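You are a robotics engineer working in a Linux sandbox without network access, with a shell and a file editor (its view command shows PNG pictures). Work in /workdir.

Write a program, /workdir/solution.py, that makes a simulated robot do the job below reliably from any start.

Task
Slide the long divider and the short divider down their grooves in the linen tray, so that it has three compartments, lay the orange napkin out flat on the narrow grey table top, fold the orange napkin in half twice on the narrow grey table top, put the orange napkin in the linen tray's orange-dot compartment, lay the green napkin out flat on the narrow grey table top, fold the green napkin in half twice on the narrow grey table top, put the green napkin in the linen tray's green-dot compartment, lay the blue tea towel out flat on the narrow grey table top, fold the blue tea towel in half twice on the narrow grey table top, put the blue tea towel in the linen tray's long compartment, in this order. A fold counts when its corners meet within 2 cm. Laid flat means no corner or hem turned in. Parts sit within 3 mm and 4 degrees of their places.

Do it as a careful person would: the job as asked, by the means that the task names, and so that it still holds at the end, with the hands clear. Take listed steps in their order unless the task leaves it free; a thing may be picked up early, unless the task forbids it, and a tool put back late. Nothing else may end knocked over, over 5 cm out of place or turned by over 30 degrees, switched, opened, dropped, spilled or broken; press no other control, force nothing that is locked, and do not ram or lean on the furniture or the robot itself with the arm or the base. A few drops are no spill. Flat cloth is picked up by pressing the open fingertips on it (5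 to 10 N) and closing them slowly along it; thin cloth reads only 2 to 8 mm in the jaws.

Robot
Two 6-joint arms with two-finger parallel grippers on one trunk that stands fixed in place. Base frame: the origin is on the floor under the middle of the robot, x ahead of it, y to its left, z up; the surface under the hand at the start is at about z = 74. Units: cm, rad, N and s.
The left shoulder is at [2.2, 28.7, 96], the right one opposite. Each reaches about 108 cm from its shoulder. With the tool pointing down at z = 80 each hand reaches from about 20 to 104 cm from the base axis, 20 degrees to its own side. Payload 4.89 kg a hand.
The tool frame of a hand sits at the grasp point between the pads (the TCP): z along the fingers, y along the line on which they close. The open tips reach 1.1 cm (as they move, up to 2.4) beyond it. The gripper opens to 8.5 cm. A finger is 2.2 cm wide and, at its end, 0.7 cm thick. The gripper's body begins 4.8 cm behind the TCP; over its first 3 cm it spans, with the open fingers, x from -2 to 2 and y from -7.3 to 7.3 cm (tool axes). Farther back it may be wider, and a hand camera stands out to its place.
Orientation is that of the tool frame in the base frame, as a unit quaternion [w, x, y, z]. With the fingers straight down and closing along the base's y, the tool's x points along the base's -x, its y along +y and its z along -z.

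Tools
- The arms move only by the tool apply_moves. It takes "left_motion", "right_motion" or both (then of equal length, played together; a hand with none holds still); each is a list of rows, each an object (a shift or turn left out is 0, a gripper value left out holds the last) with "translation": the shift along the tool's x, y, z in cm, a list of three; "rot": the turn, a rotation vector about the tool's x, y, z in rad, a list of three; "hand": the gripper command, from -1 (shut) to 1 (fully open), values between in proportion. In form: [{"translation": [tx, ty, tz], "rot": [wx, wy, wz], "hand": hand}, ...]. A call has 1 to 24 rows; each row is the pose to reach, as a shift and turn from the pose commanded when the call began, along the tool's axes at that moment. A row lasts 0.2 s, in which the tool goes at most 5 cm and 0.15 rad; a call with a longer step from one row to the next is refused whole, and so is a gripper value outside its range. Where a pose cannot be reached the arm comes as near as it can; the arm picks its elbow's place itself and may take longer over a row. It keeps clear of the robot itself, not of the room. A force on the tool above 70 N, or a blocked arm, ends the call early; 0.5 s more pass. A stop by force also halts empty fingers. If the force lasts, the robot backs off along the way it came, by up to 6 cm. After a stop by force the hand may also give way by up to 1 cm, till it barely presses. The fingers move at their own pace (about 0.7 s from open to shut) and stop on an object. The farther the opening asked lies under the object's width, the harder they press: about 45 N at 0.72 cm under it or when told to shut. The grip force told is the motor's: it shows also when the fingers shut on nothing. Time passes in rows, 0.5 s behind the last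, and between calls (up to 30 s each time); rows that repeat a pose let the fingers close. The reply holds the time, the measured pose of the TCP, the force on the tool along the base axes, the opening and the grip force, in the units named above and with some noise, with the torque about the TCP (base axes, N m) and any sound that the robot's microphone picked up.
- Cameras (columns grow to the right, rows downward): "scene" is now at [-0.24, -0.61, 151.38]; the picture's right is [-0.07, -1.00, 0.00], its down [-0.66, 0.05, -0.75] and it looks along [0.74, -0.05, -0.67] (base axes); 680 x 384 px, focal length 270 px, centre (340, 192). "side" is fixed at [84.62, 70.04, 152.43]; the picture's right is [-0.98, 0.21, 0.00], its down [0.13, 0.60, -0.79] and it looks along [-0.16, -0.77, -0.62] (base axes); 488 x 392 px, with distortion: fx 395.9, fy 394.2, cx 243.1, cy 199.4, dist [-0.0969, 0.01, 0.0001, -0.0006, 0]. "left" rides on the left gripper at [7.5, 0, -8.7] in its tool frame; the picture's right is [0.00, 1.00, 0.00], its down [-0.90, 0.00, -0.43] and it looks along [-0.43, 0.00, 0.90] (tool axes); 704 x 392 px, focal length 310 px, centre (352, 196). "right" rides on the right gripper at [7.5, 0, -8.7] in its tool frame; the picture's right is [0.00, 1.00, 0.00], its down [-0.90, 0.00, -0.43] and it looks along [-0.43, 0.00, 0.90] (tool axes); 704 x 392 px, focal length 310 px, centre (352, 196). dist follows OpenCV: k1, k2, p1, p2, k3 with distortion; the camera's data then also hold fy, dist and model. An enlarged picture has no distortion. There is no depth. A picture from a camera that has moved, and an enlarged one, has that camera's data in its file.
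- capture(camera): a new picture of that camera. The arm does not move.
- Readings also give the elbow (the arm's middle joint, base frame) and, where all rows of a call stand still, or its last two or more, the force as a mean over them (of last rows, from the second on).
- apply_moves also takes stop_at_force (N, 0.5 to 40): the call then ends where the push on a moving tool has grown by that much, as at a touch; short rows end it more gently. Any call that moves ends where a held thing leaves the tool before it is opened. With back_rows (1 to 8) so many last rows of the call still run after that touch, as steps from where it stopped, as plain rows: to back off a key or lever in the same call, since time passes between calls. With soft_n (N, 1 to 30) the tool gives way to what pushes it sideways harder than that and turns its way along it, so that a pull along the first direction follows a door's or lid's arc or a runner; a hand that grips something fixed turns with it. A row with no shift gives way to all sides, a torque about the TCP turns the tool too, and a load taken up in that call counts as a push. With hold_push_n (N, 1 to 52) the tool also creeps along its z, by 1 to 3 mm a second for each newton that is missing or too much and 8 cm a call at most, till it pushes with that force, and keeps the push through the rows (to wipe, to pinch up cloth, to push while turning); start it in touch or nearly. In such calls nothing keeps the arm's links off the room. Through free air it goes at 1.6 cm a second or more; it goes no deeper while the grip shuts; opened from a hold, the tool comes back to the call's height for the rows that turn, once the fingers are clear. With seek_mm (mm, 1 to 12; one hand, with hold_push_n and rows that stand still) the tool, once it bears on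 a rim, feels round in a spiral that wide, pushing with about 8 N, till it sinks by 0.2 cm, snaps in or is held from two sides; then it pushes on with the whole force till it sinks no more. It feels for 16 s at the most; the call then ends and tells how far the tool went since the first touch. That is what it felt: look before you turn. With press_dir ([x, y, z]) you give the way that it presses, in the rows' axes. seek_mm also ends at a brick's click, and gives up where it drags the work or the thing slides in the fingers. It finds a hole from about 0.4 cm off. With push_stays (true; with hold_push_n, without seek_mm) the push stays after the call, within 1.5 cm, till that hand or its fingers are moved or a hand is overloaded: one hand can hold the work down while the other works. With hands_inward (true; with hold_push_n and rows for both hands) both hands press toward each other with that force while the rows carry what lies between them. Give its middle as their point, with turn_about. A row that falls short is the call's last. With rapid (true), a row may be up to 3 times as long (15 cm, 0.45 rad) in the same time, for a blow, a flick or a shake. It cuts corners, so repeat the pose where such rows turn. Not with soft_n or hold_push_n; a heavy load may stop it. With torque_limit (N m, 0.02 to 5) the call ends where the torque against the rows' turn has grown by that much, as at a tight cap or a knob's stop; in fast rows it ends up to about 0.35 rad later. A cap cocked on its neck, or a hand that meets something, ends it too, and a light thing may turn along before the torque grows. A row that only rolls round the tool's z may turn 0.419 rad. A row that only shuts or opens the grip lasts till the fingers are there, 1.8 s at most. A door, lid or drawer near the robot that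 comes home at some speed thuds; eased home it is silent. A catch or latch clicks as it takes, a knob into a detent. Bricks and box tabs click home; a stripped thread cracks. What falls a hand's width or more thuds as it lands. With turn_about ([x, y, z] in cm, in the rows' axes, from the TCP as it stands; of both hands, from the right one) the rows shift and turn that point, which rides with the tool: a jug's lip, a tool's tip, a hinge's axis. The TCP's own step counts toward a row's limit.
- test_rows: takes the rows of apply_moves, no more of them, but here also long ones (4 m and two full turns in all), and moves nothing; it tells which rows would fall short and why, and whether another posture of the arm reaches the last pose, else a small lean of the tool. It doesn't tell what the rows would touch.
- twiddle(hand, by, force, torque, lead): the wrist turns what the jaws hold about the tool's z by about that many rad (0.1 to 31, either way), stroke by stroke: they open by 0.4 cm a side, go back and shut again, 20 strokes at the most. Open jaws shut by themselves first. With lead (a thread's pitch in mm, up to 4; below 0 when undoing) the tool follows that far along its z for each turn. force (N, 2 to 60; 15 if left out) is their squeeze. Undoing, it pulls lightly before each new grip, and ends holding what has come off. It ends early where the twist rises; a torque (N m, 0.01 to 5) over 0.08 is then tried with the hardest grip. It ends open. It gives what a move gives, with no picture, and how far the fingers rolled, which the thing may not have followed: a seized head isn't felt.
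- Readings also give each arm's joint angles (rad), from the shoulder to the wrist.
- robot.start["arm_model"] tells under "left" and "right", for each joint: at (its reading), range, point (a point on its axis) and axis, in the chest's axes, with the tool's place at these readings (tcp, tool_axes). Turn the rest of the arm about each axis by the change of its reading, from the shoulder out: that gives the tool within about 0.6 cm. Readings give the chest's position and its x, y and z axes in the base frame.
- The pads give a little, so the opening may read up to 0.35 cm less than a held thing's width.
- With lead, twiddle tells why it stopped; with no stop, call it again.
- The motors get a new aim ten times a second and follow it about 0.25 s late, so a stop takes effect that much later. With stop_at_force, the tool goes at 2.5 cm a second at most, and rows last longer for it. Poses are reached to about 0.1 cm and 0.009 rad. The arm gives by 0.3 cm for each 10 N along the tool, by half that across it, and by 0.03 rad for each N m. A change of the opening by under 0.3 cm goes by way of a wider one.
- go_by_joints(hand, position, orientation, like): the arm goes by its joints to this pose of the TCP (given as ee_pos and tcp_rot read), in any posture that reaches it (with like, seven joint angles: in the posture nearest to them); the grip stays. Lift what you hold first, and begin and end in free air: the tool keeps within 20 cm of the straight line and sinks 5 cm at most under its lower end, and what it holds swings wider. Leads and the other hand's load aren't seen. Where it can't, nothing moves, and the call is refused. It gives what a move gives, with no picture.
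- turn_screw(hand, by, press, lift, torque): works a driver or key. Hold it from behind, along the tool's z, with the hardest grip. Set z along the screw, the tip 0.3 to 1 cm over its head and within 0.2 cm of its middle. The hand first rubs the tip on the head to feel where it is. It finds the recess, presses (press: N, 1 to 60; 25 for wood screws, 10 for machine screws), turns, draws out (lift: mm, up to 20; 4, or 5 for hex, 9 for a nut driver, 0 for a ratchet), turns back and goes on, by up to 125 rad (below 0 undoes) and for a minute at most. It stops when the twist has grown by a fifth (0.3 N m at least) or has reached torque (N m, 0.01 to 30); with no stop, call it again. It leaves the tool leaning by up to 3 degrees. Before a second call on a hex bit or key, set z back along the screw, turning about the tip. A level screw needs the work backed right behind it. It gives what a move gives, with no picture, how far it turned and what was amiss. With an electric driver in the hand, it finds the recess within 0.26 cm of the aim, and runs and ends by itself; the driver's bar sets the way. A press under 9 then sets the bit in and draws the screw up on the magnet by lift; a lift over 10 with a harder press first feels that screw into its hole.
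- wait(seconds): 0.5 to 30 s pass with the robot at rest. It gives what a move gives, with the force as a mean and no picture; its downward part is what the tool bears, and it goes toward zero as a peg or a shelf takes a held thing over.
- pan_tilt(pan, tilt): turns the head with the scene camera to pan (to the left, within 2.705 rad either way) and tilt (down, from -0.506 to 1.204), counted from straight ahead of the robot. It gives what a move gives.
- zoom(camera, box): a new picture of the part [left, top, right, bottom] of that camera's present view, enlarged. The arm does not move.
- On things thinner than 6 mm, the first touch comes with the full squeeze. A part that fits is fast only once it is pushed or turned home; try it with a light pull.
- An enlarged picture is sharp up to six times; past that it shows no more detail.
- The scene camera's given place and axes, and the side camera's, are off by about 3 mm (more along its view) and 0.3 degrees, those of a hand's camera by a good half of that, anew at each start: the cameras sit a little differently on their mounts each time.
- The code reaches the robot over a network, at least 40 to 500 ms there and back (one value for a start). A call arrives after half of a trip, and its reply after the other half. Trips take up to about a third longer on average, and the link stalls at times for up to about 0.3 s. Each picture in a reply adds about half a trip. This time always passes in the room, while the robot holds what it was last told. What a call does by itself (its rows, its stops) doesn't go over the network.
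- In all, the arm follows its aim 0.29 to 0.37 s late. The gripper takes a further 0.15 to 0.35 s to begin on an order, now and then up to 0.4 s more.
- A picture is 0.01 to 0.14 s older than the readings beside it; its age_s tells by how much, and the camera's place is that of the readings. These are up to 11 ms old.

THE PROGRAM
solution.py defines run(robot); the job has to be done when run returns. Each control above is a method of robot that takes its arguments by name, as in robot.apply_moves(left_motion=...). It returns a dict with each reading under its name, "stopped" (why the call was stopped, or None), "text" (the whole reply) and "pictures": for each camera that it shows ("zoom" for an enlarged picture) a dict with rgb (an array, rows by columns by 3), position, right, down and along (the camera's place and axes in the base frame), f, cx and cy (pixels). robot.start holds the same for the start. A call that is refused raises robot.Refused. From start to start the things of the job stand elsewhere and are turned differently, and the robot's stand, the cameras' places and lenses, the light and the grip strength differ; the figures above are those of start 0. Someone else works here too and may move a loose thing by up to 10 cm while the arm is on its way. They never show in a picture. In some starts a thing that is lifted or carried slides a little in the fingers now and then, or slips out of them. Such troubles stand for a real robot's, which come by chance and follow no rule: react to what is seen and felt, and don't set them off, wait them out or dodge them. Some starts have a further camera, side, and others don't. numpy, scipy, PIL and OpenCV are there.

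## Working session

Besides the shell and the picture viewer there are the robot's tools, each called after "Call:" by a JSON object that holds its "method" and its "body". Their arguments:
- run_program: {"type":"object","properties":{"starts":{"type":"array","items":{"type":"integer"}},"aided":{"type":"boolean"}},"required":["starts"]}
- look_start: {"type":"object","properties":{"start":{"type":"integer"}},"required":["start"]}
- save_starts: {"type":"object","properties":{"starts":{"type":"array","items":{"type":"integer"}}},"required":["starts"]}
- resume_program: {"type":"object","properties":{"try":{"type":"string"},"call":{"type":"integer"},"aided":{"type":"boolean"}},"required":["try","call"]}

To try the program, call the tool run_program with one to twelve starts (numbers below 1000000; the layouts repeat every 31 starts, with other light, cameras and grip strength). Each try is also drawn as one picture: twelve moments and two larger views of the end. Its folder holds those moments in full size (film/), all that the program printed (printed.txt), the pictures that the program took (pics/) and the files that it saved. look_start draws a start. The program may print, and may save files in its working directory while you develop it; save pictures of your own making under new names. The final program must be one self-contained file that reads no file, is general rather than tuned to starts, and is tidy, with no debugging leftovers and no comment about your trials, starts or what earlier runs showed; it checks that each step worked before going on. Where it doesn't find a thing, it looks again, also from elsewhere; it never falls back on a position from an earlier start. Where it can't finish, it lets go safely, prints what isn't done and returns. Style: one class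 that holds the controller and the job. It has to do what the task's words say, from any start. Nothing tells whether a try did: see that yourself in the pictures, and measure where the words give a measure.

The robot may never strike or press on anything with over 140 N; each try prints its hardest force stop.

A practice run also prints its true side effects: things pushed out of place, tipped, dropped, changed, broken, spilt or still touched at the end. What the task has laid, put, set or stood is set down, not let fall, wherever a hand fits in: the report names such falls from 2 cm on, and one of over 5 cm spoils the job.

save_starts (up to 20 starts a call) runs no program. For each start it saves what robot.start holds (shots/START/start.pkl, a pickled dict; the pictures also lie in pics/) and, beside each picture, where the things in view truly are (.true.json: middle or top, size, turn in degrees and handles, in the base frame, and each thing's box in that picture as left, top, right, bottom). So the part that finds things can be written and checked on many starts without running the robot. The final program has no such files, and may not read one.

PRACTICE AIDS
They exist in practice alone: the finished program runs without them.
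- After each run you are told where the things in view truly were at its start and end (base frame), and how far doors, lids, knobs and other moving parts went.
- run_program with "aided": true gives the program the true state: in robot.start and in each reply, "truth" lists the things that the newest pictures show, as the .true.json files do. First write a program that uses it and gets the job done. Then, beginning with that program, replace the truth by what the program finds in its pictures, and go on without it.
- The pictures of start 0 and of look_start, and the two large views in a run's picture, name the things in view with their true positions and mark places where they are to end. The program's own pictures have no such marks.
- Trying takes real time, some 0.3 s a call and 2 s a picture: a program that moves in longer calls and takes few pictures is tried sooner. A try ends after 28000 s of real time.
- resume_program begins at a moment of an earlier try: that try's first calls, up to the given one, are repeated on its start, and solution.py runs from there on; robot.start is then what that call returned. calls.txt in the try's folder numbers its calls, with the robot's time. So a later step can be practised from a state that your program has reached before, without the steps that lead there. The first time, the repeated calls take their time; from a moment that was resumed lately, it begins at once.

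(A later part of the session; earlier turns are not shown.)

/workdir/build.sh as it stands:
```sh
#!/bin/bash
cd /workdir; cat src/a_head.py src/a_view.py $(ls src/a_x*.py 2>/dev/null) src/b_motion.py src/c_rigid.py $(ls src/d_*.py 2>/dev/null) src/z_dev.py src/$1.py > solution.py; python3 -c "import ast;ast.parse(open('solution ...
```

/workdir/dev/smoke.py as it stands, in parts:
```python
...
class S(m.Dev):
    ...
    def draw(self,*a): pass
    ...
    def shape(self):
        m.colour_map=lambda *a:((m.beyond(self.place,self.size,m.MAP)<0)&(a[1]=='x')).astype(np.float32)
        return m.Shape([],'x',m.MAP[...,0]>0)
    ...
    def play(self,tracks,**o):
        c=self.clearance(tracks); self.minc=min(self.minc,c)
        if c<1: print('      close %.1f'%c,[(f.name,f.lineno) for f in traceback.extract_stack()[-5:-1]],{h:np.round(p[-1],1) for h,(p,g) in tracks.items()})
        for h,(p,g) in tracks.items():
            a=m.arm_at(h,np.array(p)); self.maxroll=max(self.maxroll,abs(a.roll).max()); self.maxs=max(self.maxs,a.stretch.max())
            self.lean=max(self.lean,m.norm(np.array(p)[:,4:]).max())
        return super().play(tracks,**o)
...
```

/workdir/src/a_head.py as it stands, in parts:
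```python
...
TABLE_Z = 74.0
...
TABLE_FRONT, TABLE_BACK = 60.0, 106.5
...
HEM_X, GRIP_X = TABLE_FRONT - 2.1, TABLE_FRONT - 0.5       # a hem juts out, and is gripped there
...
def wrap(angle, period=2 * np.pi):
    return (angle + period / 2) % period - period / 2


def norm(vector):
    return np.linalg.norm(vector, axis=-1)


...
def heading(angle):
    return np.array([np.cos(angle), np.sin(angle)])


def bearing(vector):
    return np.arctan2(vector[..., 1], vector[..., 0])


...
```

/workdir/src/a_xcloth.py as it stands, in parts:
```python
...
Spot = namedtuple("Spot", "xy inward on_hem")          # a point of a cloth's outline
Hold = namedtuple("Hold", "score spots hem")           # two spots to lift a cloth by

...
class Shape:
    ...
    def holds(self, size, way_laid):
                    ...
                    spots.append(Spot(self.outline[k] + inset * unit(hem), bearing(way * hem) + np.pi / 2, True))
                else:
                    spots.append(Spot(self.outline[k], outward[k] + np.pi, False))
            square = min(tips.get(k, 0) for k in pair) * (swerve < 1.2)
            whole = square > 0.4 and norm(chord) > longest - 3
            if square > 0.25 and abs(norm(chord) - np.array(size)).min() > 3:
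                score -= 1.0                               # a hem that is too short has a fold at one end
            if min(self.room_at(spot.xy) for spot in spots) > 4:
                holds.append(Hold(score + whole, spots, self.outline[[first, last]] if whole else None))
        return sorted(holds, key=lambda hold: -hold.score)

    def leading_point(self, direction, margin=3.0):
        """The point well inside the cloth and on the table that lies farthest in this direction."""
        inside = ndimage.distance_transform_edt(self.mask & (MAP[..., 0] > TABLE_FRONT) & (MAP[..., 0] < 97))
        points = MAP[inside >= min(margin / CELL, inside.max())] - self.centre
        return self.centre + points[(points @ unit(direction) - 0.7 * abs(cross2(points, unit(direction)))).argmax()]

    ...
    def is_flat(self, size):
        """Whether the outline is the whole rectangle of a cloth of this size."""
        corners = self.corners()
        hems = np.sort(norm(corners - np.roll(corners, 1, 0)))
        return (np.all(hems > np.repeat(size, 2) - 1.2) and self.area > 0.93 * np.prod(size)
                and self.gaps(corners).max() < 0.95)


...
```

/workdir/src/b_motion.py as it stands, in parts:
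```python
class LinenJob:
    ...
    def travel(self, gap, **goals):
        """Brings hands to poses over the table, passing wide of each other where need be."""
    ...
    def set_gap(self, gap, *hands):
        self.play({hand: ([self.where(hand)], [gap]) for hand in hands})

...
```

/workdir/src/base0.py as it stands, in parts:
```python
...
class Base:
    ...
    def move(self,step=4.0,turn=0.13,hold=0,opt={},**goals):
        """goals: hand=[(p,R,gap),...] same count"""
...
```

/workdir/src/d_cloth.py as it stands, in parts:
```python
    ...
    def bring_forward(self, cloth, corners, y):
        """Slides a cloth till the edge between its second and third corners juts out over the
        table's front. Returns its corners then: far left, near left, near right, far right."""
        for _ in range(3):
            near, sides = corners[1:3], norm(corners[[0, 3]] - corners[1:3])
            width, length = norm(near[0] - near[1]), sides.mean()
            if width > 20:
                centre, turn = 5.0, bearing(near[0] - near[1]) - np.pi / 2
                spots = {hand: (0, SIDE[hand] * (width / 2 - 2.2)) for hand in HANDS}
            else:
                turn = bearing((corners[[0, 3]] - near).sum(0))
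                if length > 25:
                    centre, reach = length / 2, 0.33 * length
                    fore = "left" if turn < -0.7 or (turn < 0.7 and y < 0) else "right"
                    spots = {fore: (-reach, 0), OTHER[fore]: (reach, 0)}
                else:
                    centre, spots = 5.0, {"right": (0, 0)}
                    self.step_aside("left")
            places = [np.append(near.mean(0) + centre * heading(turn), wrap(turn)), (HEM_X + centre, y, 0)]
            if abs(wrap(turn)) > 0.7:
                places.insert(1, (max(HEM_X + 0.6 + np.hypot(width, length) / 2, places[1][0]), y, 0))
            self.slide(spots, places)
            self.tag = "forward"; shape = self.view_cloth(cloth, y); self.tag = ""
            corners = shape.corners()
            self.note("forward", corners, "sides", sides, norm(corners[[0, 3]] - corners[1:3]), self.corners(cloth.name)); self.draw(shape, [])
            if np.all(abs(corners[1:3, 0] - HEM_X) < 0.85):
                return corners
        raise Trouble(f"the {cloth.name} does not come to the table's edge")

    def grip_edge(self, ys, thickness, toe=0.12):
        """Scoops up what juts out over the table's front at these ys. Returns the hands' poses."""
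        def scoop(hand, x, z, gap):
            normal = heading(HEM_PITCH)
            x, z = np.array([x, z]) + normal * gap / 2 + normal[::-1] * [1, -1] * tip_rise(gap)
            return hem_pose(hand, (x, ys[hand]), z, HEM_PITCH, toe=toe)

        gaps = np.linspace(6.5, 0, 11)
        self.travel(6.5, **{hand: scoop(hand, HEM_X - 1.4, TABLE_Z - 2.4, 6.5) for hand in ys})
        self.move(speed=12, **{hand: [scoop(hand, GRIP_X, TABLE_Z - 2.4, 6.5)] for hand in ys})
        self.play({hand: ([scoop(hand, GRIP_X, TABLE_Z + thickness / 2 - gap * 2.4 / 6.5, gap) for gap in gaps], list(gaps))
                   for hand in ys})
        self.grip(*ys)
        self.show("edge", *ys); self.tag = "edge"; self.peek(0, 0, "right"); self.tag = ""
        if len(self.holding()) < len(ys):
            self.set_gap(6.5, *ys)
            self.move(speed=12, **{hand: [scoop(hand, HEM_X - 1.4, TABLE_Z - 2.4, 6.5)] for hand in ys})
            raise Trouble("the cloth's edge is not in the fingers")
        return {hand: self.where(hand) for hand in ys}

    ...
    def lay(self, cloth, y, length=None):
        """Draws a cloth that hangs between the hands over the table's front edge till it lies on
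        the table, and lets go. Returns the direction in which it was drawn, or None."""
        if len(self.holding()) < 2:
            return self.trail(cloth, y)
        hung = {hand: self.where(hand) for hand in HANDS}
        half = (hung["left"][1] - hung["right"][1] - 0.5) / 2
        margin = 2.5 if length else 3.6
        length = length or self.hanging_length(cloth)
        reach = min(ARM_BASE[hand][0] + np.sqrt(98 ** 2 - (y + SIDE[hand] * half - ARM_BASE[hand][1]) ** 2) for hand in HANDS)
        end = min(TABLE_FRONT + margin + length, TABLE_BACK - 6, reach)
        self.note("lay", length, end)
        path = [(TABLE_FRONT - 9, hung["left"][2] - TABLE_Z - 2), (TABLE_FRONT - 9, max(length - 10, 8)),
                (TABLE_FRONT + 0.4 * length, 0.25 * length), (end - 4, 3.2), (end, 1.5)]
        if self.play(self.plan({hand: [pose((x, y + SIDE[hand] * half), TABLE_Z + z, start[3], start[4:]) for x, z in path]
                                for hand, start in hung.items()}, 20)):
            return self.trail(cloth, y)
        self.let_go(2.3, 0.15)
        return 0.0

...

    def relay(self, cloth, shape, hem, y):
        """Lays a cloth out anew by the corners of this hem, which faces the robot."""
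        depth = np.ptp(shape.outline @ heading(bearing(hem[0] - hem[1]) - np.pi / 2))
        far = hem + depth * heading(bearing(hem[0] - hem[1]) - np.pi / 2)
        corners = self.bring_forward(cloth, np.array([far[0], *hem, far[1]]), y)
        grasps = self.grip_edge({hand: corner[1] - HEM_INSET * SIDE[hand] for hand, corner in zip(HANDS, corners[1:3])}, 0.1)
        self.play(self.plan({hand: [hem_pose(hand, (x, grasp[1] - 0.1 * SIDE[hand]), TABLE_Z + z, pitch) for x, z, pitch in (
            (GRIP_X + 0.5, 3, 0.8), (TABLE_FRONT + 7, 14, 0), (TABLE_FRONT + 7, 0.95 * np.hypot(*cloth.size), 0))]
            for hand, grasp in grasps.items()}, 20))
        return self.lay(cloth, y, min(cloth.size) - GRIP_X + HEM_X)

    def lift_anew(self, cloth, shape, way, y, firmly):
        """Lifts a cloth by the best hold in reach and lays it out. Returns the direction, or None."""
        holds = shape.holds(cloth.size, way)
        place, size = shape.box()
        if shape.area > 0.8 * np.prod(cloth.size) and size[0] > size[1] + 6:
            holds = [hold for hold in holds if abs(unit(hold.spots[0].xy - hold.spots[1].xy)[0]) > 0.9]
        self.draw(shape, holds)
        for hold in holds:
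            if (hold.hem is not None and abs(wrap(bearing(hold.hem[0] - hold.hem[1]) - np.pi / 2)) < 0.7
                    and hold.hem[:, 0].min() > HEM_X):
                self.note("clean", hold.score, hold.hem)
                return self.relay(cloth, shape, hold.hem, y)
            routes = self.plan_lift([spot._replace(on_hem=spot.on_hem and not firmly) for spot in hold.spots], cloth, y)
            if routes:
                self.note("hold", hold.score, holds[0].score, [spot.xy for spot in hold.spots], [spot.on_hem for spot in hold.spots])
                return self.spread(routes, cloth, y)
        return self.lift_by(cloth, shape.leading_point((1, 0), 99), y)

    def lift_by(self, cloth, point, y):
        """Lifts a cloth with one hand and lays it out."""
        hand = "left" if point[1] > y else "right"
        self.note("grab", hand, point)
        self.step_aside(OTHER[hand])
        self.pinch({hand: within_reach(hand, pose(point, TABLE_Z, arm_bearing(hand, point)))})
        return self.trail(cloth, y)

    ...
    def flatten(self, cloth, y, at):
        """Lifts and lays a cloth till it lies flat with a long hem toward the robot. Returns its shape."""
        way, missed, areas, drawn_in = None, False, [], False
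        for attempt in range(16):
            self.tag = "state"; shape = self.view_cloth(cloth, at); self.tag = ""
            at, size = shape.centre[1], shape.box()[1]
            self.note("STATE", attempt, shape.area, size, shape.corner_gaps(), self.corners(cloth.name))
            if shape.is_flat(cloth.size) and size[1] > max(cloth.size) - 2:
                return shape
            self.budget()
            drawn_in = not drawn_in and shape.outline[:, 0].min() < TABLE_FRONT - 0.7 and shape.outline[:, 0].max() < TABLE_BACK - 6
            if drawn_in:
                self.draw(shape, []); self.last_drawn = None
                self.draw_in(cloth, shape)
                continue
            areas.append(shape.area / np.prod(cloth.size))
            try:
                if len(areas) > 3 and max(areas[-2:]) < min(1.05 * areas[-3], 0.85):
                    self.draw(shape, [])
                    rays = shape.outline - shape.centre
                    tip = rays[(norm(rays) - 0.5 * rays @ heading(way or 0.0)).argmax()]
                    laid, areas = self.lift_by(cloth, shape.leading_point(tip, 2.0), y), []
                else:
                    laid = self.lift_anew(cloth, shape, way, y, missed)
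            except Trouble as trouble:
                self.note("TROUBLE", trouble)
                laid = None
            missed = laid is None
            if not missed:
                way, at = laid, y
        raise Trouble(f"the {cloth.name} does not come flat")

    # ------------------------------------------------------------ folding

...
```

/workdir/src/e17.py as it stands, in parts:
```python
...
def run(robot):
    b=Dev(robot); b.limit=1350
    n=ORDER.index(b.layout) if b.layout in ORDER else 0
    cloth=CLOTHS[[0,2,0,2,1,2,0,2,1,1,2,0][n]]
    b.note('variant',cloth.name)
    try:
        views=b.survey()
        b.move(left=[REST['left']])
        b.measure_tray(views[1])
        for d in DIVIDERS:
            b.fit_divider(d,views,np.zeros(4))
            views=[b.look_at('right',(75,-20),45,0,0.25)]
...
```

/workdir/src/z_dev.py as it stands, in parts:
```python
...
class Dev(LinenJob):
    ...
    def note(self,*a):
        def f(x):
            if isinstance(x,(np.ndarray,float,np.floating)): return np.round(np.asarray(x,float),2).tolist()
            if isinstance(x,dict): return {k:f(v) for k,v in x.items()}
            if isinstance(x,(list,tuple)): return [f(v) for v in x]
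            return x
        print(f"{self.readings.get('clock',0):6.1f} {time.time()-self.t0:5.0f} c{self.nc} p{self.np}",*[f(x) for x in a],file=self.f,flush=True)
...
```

View /tmp/m.png

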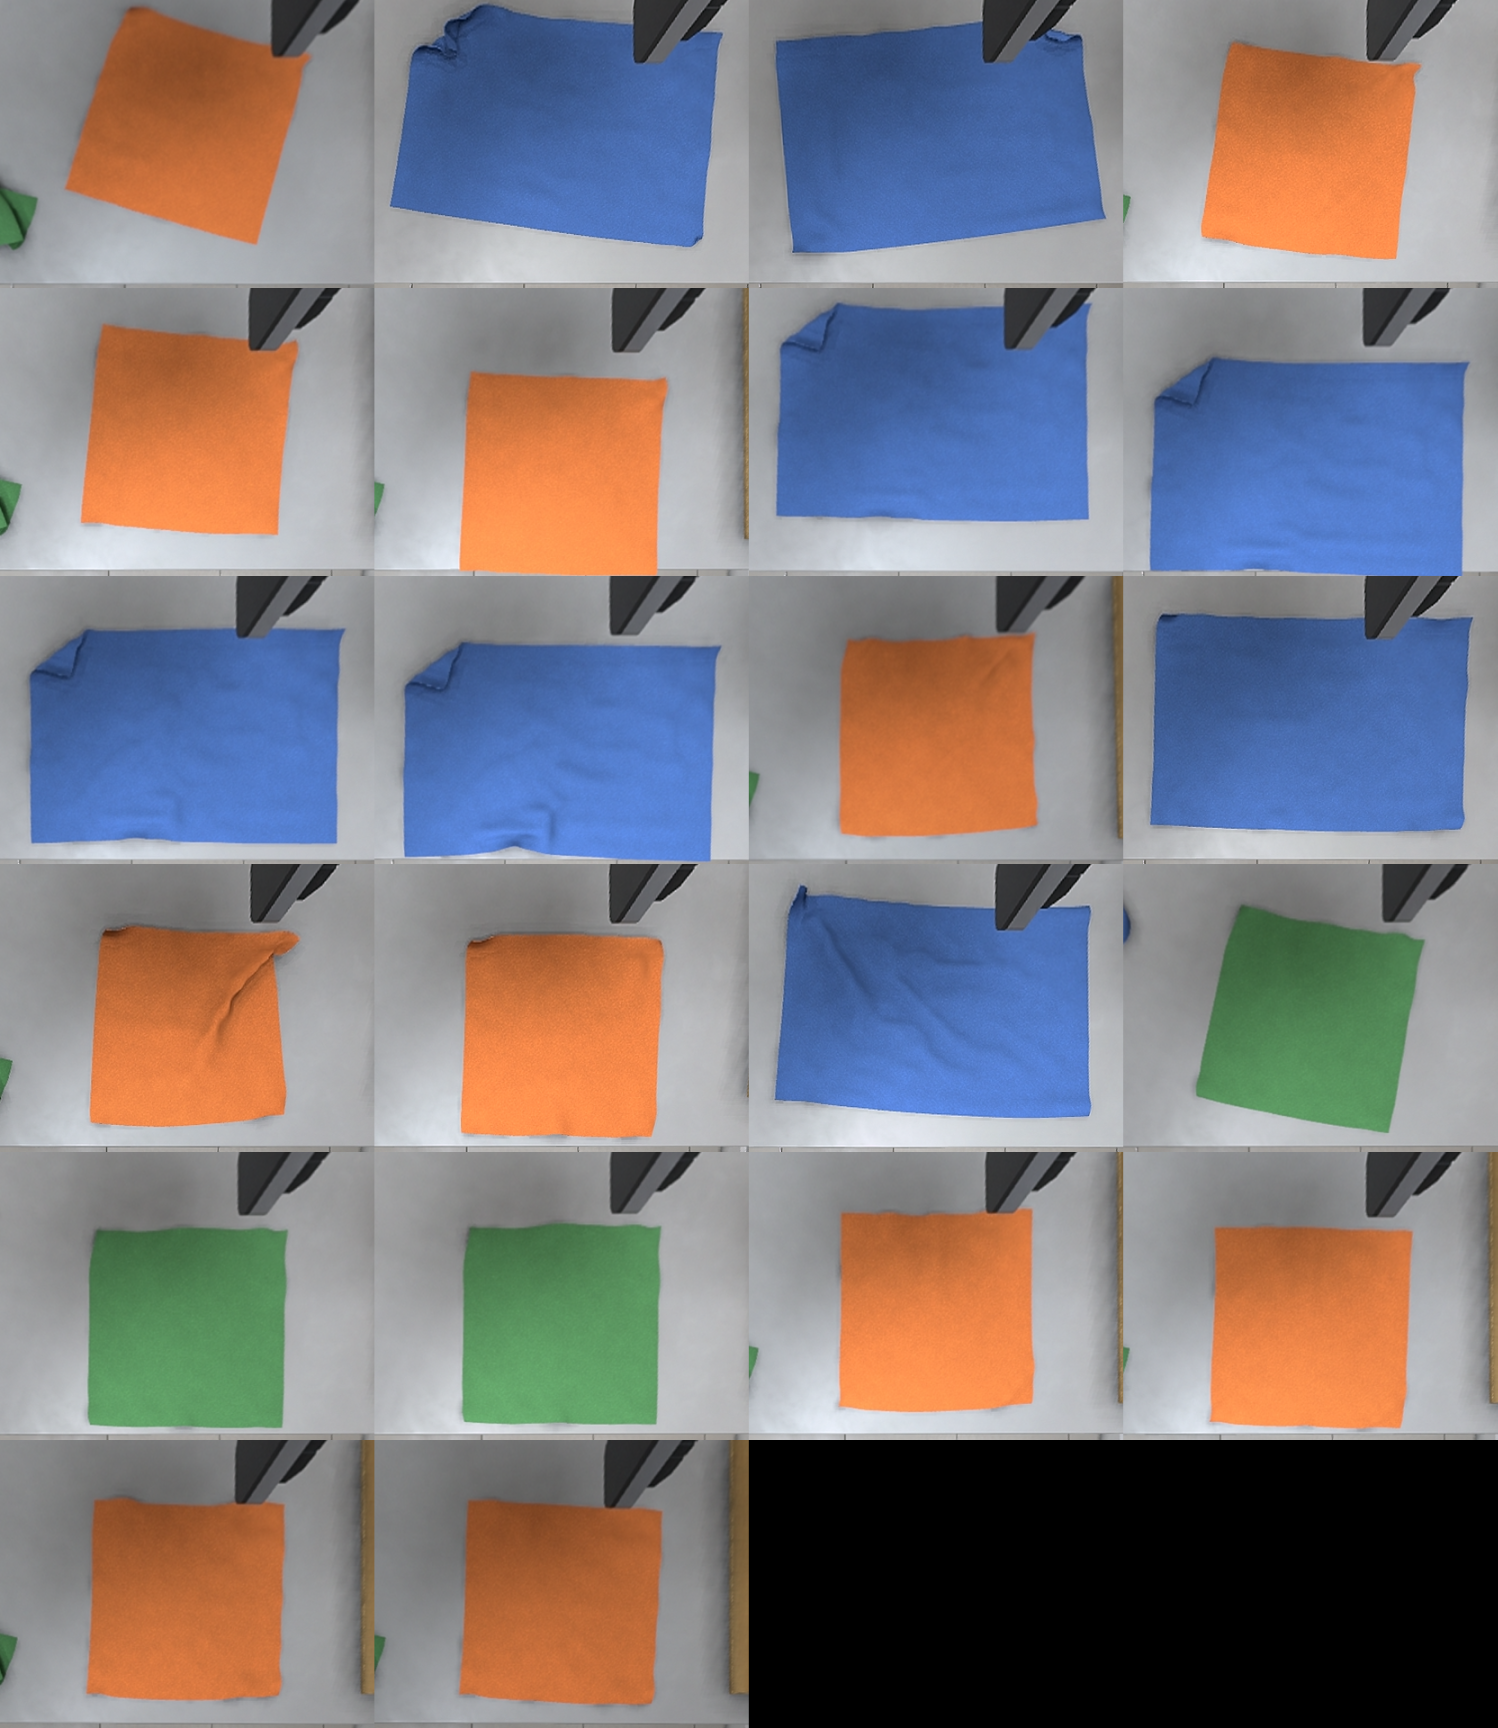

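```bash
cd /workdir; python3 - <<'E'
p='src/a_xcloth.py'; s=open(p).read()
s=s.replace('np.repeat(size, 2) - 1.2)','np.repeat(size, 2) - 1.7)').replace('self.gaps(corners).max() < 0.95','self.gaps(corners).max() < 0.9')
s=s.replace('''holds.append(Hold(score + whole, spots, self.outline[[first, last]] if whole else None))''','''holds.append(Hold(score + whole, spots, bearing(chord) + np.pi / 2 if whole else None))''')
s=s.replace('''Hold = namedtuple("Hold", "score spots hem")           # two spots to lift a cloth by''','''Hold = namedtuple("Hold", "score spots inward")        # two spots; inward, if a whole hem joins them''')
open(p,'w').write(s)
p='src/d_cloth.py'; s=open(p).read()
def rep(a,b):
    global s
    assert s.count(a)==1,(a,s.count(a))
    s=s.replace(a,b)
rep('''        for _ in range(3):
            near, sides = corners[1:3], norm(corners[[0, 3]] - corners[1:3])
            width, length''','''        sides = norm(corners[[0, 3]] - corners[1:3])
        for _ in range(3):
            near = corners[1:3]
            width, length''')
rep('''            corners = shape.corners()
            self.note("forward", corners, "sides", sides, norm(corners[[0, 3]] - corners[1:3]), self.corners(cloth.name)); self.draw(shape, [])
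            if np.all(abs(corners[1:3, 0] - HEM_X) < 0.85):''','''            corners = shape.corners(0.0)
            drooping = np.clip(sides - norm(corners[[0, 3]] - corners[1:3]), 0, 1.2)
            self.note("forward", corners, "sides", sides, norm(corners[[0, 3]] - corners[1:3]), self.corners(cloth.name)); self.draw(shape, [])
            corners[1:3, 0] -= drooping * (corners[1:3, 0] < TABLE_FRONT - 0.3)
            if np.all(abs(corners[1:3, 0] - HEM_X + 0.3) < 1.0):''')
rep('''        gaps = np.linspace(6.5, 0, 11)
        self.travel(6.5, **{hand: scoop(hand, HEM_X - 1.4, TABLE_Z - 2.4, 6.5) for hand in ys})
        self.move(speed=12, **{hand: [scoop(hand, GRIP_X, TABLE_Z - 2.4, 6.5)] for hand in ys})
        self.play({hand: ([scoop(hand, GRIP_X, TABLE_Z + thickness / 2 - gap * 2.4 / 6.5, gap) for gap in gaps], list(gaps))
                   for hand in ys})
''','''        wide, low = 7.0, TABLE_Z - 2.8
        gaps, heights = np.linspace(wide, 0, 11), np.linspace(low, TABLE_Z + 0.3 + thickness / 2, 11)
        self.travel(wide, **{hand: scoop(hand, HEM_X - 1.6, low, wide) for hand in ys})
        self.move(speed=12, **{hand: [scoop(hand, GRIP_X, low, wide)] for hand in ys})
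        self.play({hand: ([scoop(hand, GRIP_X, z, gap) for z, gap in zip(heights, gaps)], list(gaps)) for hand in ys})
''')
rep('''            self.set_gap(6.5, *ys)
            self.move(speed=12, **{hand: [scoop(hand, HEM_X - 1.4, TABLE_Z - 2.4, 6.5)] for hand in ys})''','''            self.move(speed=8, **{hand: [(scoop(hand, GRIP_X, TABLE_Z, wide), wide)] for hand in ys})
            self.move(speed=12, **{hand: [scoop(hand, HEM_X - 1.6, TABLE_Z - 1, wide)] for hand in ys})''')
rep('''        half = (hung["left"][1] - hung["right"][1] - 0.5) / 2
        margin = 2.5 if length else 3.6''','''        slack, margin = (0.0, 3.0) if length else (0.5, 3.6)
        half = (hung["left"][1] - hung["right"][1] - slack) / 2''')
rep('''    def relay(self, cloth, shape, hem, y):
        """Lays a cloth out anew by the corners of this hem, which faces the robot."""
        depth = np.ptp(shape.outline @ heading(bearing(hem[0] - hem[1]) - np.pi / 2))
        far = hem + depth * heading(bearing(hem[0] - hem[1]) - np.pi / 2)
        corners = self.bring_forward(cloth, np.array([far[0], *hem, far[1]]), y)
''','''    def relay(self, cloth, corners, y):
        """Lays a cloth out anew by the hem that faces the robot."""
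        corners = self.bring_forward(cloth, corners, y)
''')
rep('''            if (hold.hem is not None and abs(wrap(bearing(hold.hem[0] - hold.hem[1]) - np.pi / 2)) < 0.7
                    and hold.hem[:, 0].min() > HEM_X):
                self.note("clean", hold.score, hold.hem)
                return self.relay(cloth, shape, hold.hem, y)
''','''            if hold.inward is not None and abs(wrap(hold.inward)) < 0.7:
                self.note("clean", hold.score, shape.corners(hold.inward))
                return self.relay(cloth, shape.corners(hold.inward), y)
''')
rep('''            areas.append(shape.area / np.prod(cloth.size))
            try:
                if len(areas) > 3 and max(areas[-2:]) < min(1.05 * areas[-3], 0.85):''','''            if not missed:
                areas.append(shape.area / np.prod(cloth.size))
            patience = 2 if max(areas) < 0.66 else 4
            try:
                if len(areas) > patience + 1 and max(areas[-patience:]) < min(1.05 * max(areas[:-patience]), 0.9):''')
rep('''laid, areas = self.lift_by(cloth, shape.leading_point(tip, 2.0), y), []''','''laid, areas = self.lift_by(cloth, shape.leading_point(tip, 2.0), y), [0]''')
rep('''            if shape.is_flat(cloth.size) and size[1] > max(cloth.size) - 2:''','''            if shape.is_flat(cloth.size) and size[1] > max(cloth.size) - 2 and shape.outline[:, 0].min() > TABLE_FRONT:''')
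open(p,'w').write(s)
E
grep -n "hem is\|\.hem" src/*.py dev/*.py | grep -v "^src/e[0-9]"; sed -n 1,60p dev/smoke.py
```

```text
dev/t.py:20:    print(run,p,len(H),i,round(h.score,2),h.hem is not None,'%.2f %.2f'%(t1-t,time.time()-t1),sh.is_flat(c.size))
import sys; sys.path.insert(0,'/workdir/dev')
import fake,importlib.util,os,numpy as np,glob,time,cv2,json,traceback
sp=importlib.util.spec_from_file_location('sol','/workdir/solution.py'); m=importlib.util.module_from_spec(sp); sp.loader.exec_module(m)
os.makedirs('/tmp/fake',exist_ok=True); os.chdir('/tmp/fake')
class S(m.Dev):
    def command(self,name,**kw):
        r=m.LinenJob.command(self,name,**kw); return r
    def draw(self,*a): pass
    def inspect(self,*a): pass
    def peek(self,*a): pass
    def zoom_at(self,*a): pass
    def locate_tray(self,v): return True
    def corners(self,n): return 0
    def look(self,h): return None
    def look_ahead(self): return None
    def view_cloth(self,cloth,y):
        y=np.clip(y,-25,15)
        self.travel(m.OPEN, **{hand: self.viewpoint(hand, (79, y + 13 * m.SIDE[hand]), 47, 0, 0.4) for hand in m.HANDS})
        return self.shape()
    def shape(self):
        m.colour_map=lambda *a:((m.beyond(self.place,self.size,m.MAP)<0)&(a[1]=='x')).astype(np.float32)
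        return m.Shape([],'x',m.MAP[...,0]>0)
    def slide(self,spots,places):
        super().slide(spots,places)
        a,b=np.array(places[0],float),np.array(places[-1],float)
        loc=np.append(m.placed([0,0,-a[2]],self.place[:2]-a[:2]),self.place[2]-a[2])
        self.place=m.compose(b,loc)
        q=round(self.place[2]/(np.pi/2)); self.place[2]-=q*np.pi/2; self.size=np.roll(self.size,q)
    def let_go(self,depth,th):
        super().let_go(depth,th)
        if self.folding:
            self.place=self.place+[self.size[0]/4,0,0]; self.size=self.size*[0.5,1]
    def play(self,tracks,**o):
        c=self.clearance(tracks); self.minc=min(self.minc,c)
        if c<1: print('      close %.1f'%c,[(f.name,f.lineno) for f in traceback.extract_stack()[-5:-1]],{h:np.round(p[-1],1) for h,(p,g) in tracks.items()})
        for h,(p,g) in tracks.items():
            a=m.arm_at(h,np.array(p)); self.maxroll=max(self.maxroll,abs(a.roll).max()); self.maxs=max(self.maxs,a.stretch.max())
            self.lean=max(self.lean,m.norm(np.array(p)[:,4:]).max())
        return super().play(tracks,**o)
    def rep(self,tag):
        print('   %-8s t %5.1f clear %.1f roll %.2f stretch %.1f'%(tag,self.readings['clock'],self.minc,self.maxroll,self.maxs),np.round(self.place,1),self.size); self.minc=99; self.maxroll=self.maxs=self.lean=0
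m.find_corner=lambda *a:None
m.hanging_length=lambda *a:None
for k in map(int,sys.argv[1:]):
  for cloth in m.CLOTHS[::2]:
    f=fake.Fake(k); b=S(f); b.minc=99; b.maxroll=b.maxs=b.lean=0; b.folding=False
    t=b.T['linen tray']; b.tray=np.array([*t['centre'][:2],np.radians(t['yaw'])])
    edge=m.placed(b.tray,m.rectangle(*m.TRAY_SIZE))[:,1].max()
    g=b.corners and np.array(b.T['green napkin']['corners'])[:,1]
    left={'orange':g.min(),'green':g.max()-13,'blue':g.max()+4}[cloth.colour]
    y=(edge+left)/2
    print(k,cloth.name,'edge %.1f left %.1f y %.1f'%(edge,left,y),np.round(b.tray,2))
    try:
        b.place=np.array([64+cloth.size[0]/2,y+1,0.1]); b.size=np.array(cloth.size)
        sh=b.view_cloth(cloth,y)
        b.relay(cloth,sh,sh.corners()[1:3],y); b.rep('relay')
        b.place=np.array([63.5+cloth.size[0]/2,y,0.0]); sh=b.view_cloth(cloth,y); b.folding=True
        sh=b.fold(cloth,sh.corners(),y); b.rep('fold1')
        y=min(left-max(cloth.size)/2-4,0) if cloth.colour!='blue' else left-25
        sh=b.fold(cloth,np.roll(sh.corners(),1 if y<0 else -1,0),y); b.rep('fold2')
```

```bash
cd /workdir; sed -i 's/shape.outline\[:, 0\].min() < TABLE_FRONT - 0.7 and/shape.outline[:, 0].min() < TABLE_FRONT - 0.2 and/' src/d_cloth.py
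sed -i 's/b.relay(cloth,sh,sh.corners()\[1:3\],y)/b.relay(cloth,sh.corners(),y)/' dev/smoke.py
sed -e 's/b.limit=1350/b.limit=1500/' -e 's/\[0,2,0,2,1,2,0,2,1,1,2,0\]/[0,2,0,1,1,2,0,2,1,1,1,0]/' src/e17.py > src/e18.py
./build.sh e18; python3 dev/smoke.py 0 24
```

```text
0 orange napkin edge -37.7 left 11.4 y -13.1 [ 81.7  -57.    -1.55]
   relay    t  32.2 clear 9.3 roll 1.57 stretch 79.5 [ 71.8 -13.1  -0. ] [27.6 27.6]
   fold1    t  66.2 clear 9.1 roll 1.57 stretch 79.5 [ 78.7 -13.2   0. ] [13.8 27.6]
   fold2    t 100.6 clear 3.2 roll 1.41 stretch 79.5 [78.6 -6.4  0. ] [13.8 13.8]
   stow     t 143.2 clear 11.1 roll 1.84 stretch 79.5 [64.9 -6.3  0. ] [13.8 13.8]
0 blue tea towel edge -37.7 left 38.3 y 0.3 [ 81.7  -57.    -1.55]
   relay    t  34.8 clear 11.1 roll 1.52 stretch 79.5 [72.9  0.3 -0. ] [29.9 43.6]
   fold1    t  69.0 clear 11.1 roll 1.52 stretch 79.5 [80.2  0.2  0. ] [14.95 43.6 ]
   fold2    t 105.4 clear 6.8 roll 1.49 stretch 79.5 [90.7 13.2  0. ] [21.8  14.95]
   stow     t 152.0 clear 11.1 roll 2.17 stretch 79.5 [68.7 13.3  0. ] [21.8  14.95]
24 orange napkin edge -53.8 left 1.4 y -26.2 [ 80.9  -72.8   -1.57]
   relay    t  33.6 clear 9.4 roll 1.87 stretch 79.5 [ 71.8 -26.2  -0. ] [27.6 27.6]
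   fold1    t  67.6 clear 9.1 roll 1.96 stretch 79.5 [ 78.7 -26.3   0. ] [13.8 27.6]
   fold2    t 102.2 clear 3.3 roll 1.52 stretch 79.5 [ 78.7 -16.4   0. ] [13.8 13.8]
   stow     t 146.2 clear 11.1 roll 2.01 stretch 79.5 [ 64.7 -16.3   0. ] [13.8 13.8]
24 blue tea towel edge -53.8 left 28.3 y -12.7 [ 80.9  -72.8   -1.57]
   relay    t  36.4 clear 11.1 roll 1.75 stretch 79.5 [ 72.9 -12.8  -0. ] [29.9 43.6]
   fold1    t  70.8 clear 11.1 roll 1.74 stretch 79.5 [ 80.2 -12.7   0. ] [14.95 43.6 ]
   fold2    t 107.2 clear 6.7 roll 1.38 stretch 79.5 [90.7  3.2  0. ] [21.8  14.95]
   stow     t 154.2 clear 11.1 roll 2.35 stretch 79.5 [68.7  3.3  0. ] [21.8  14.95]
```

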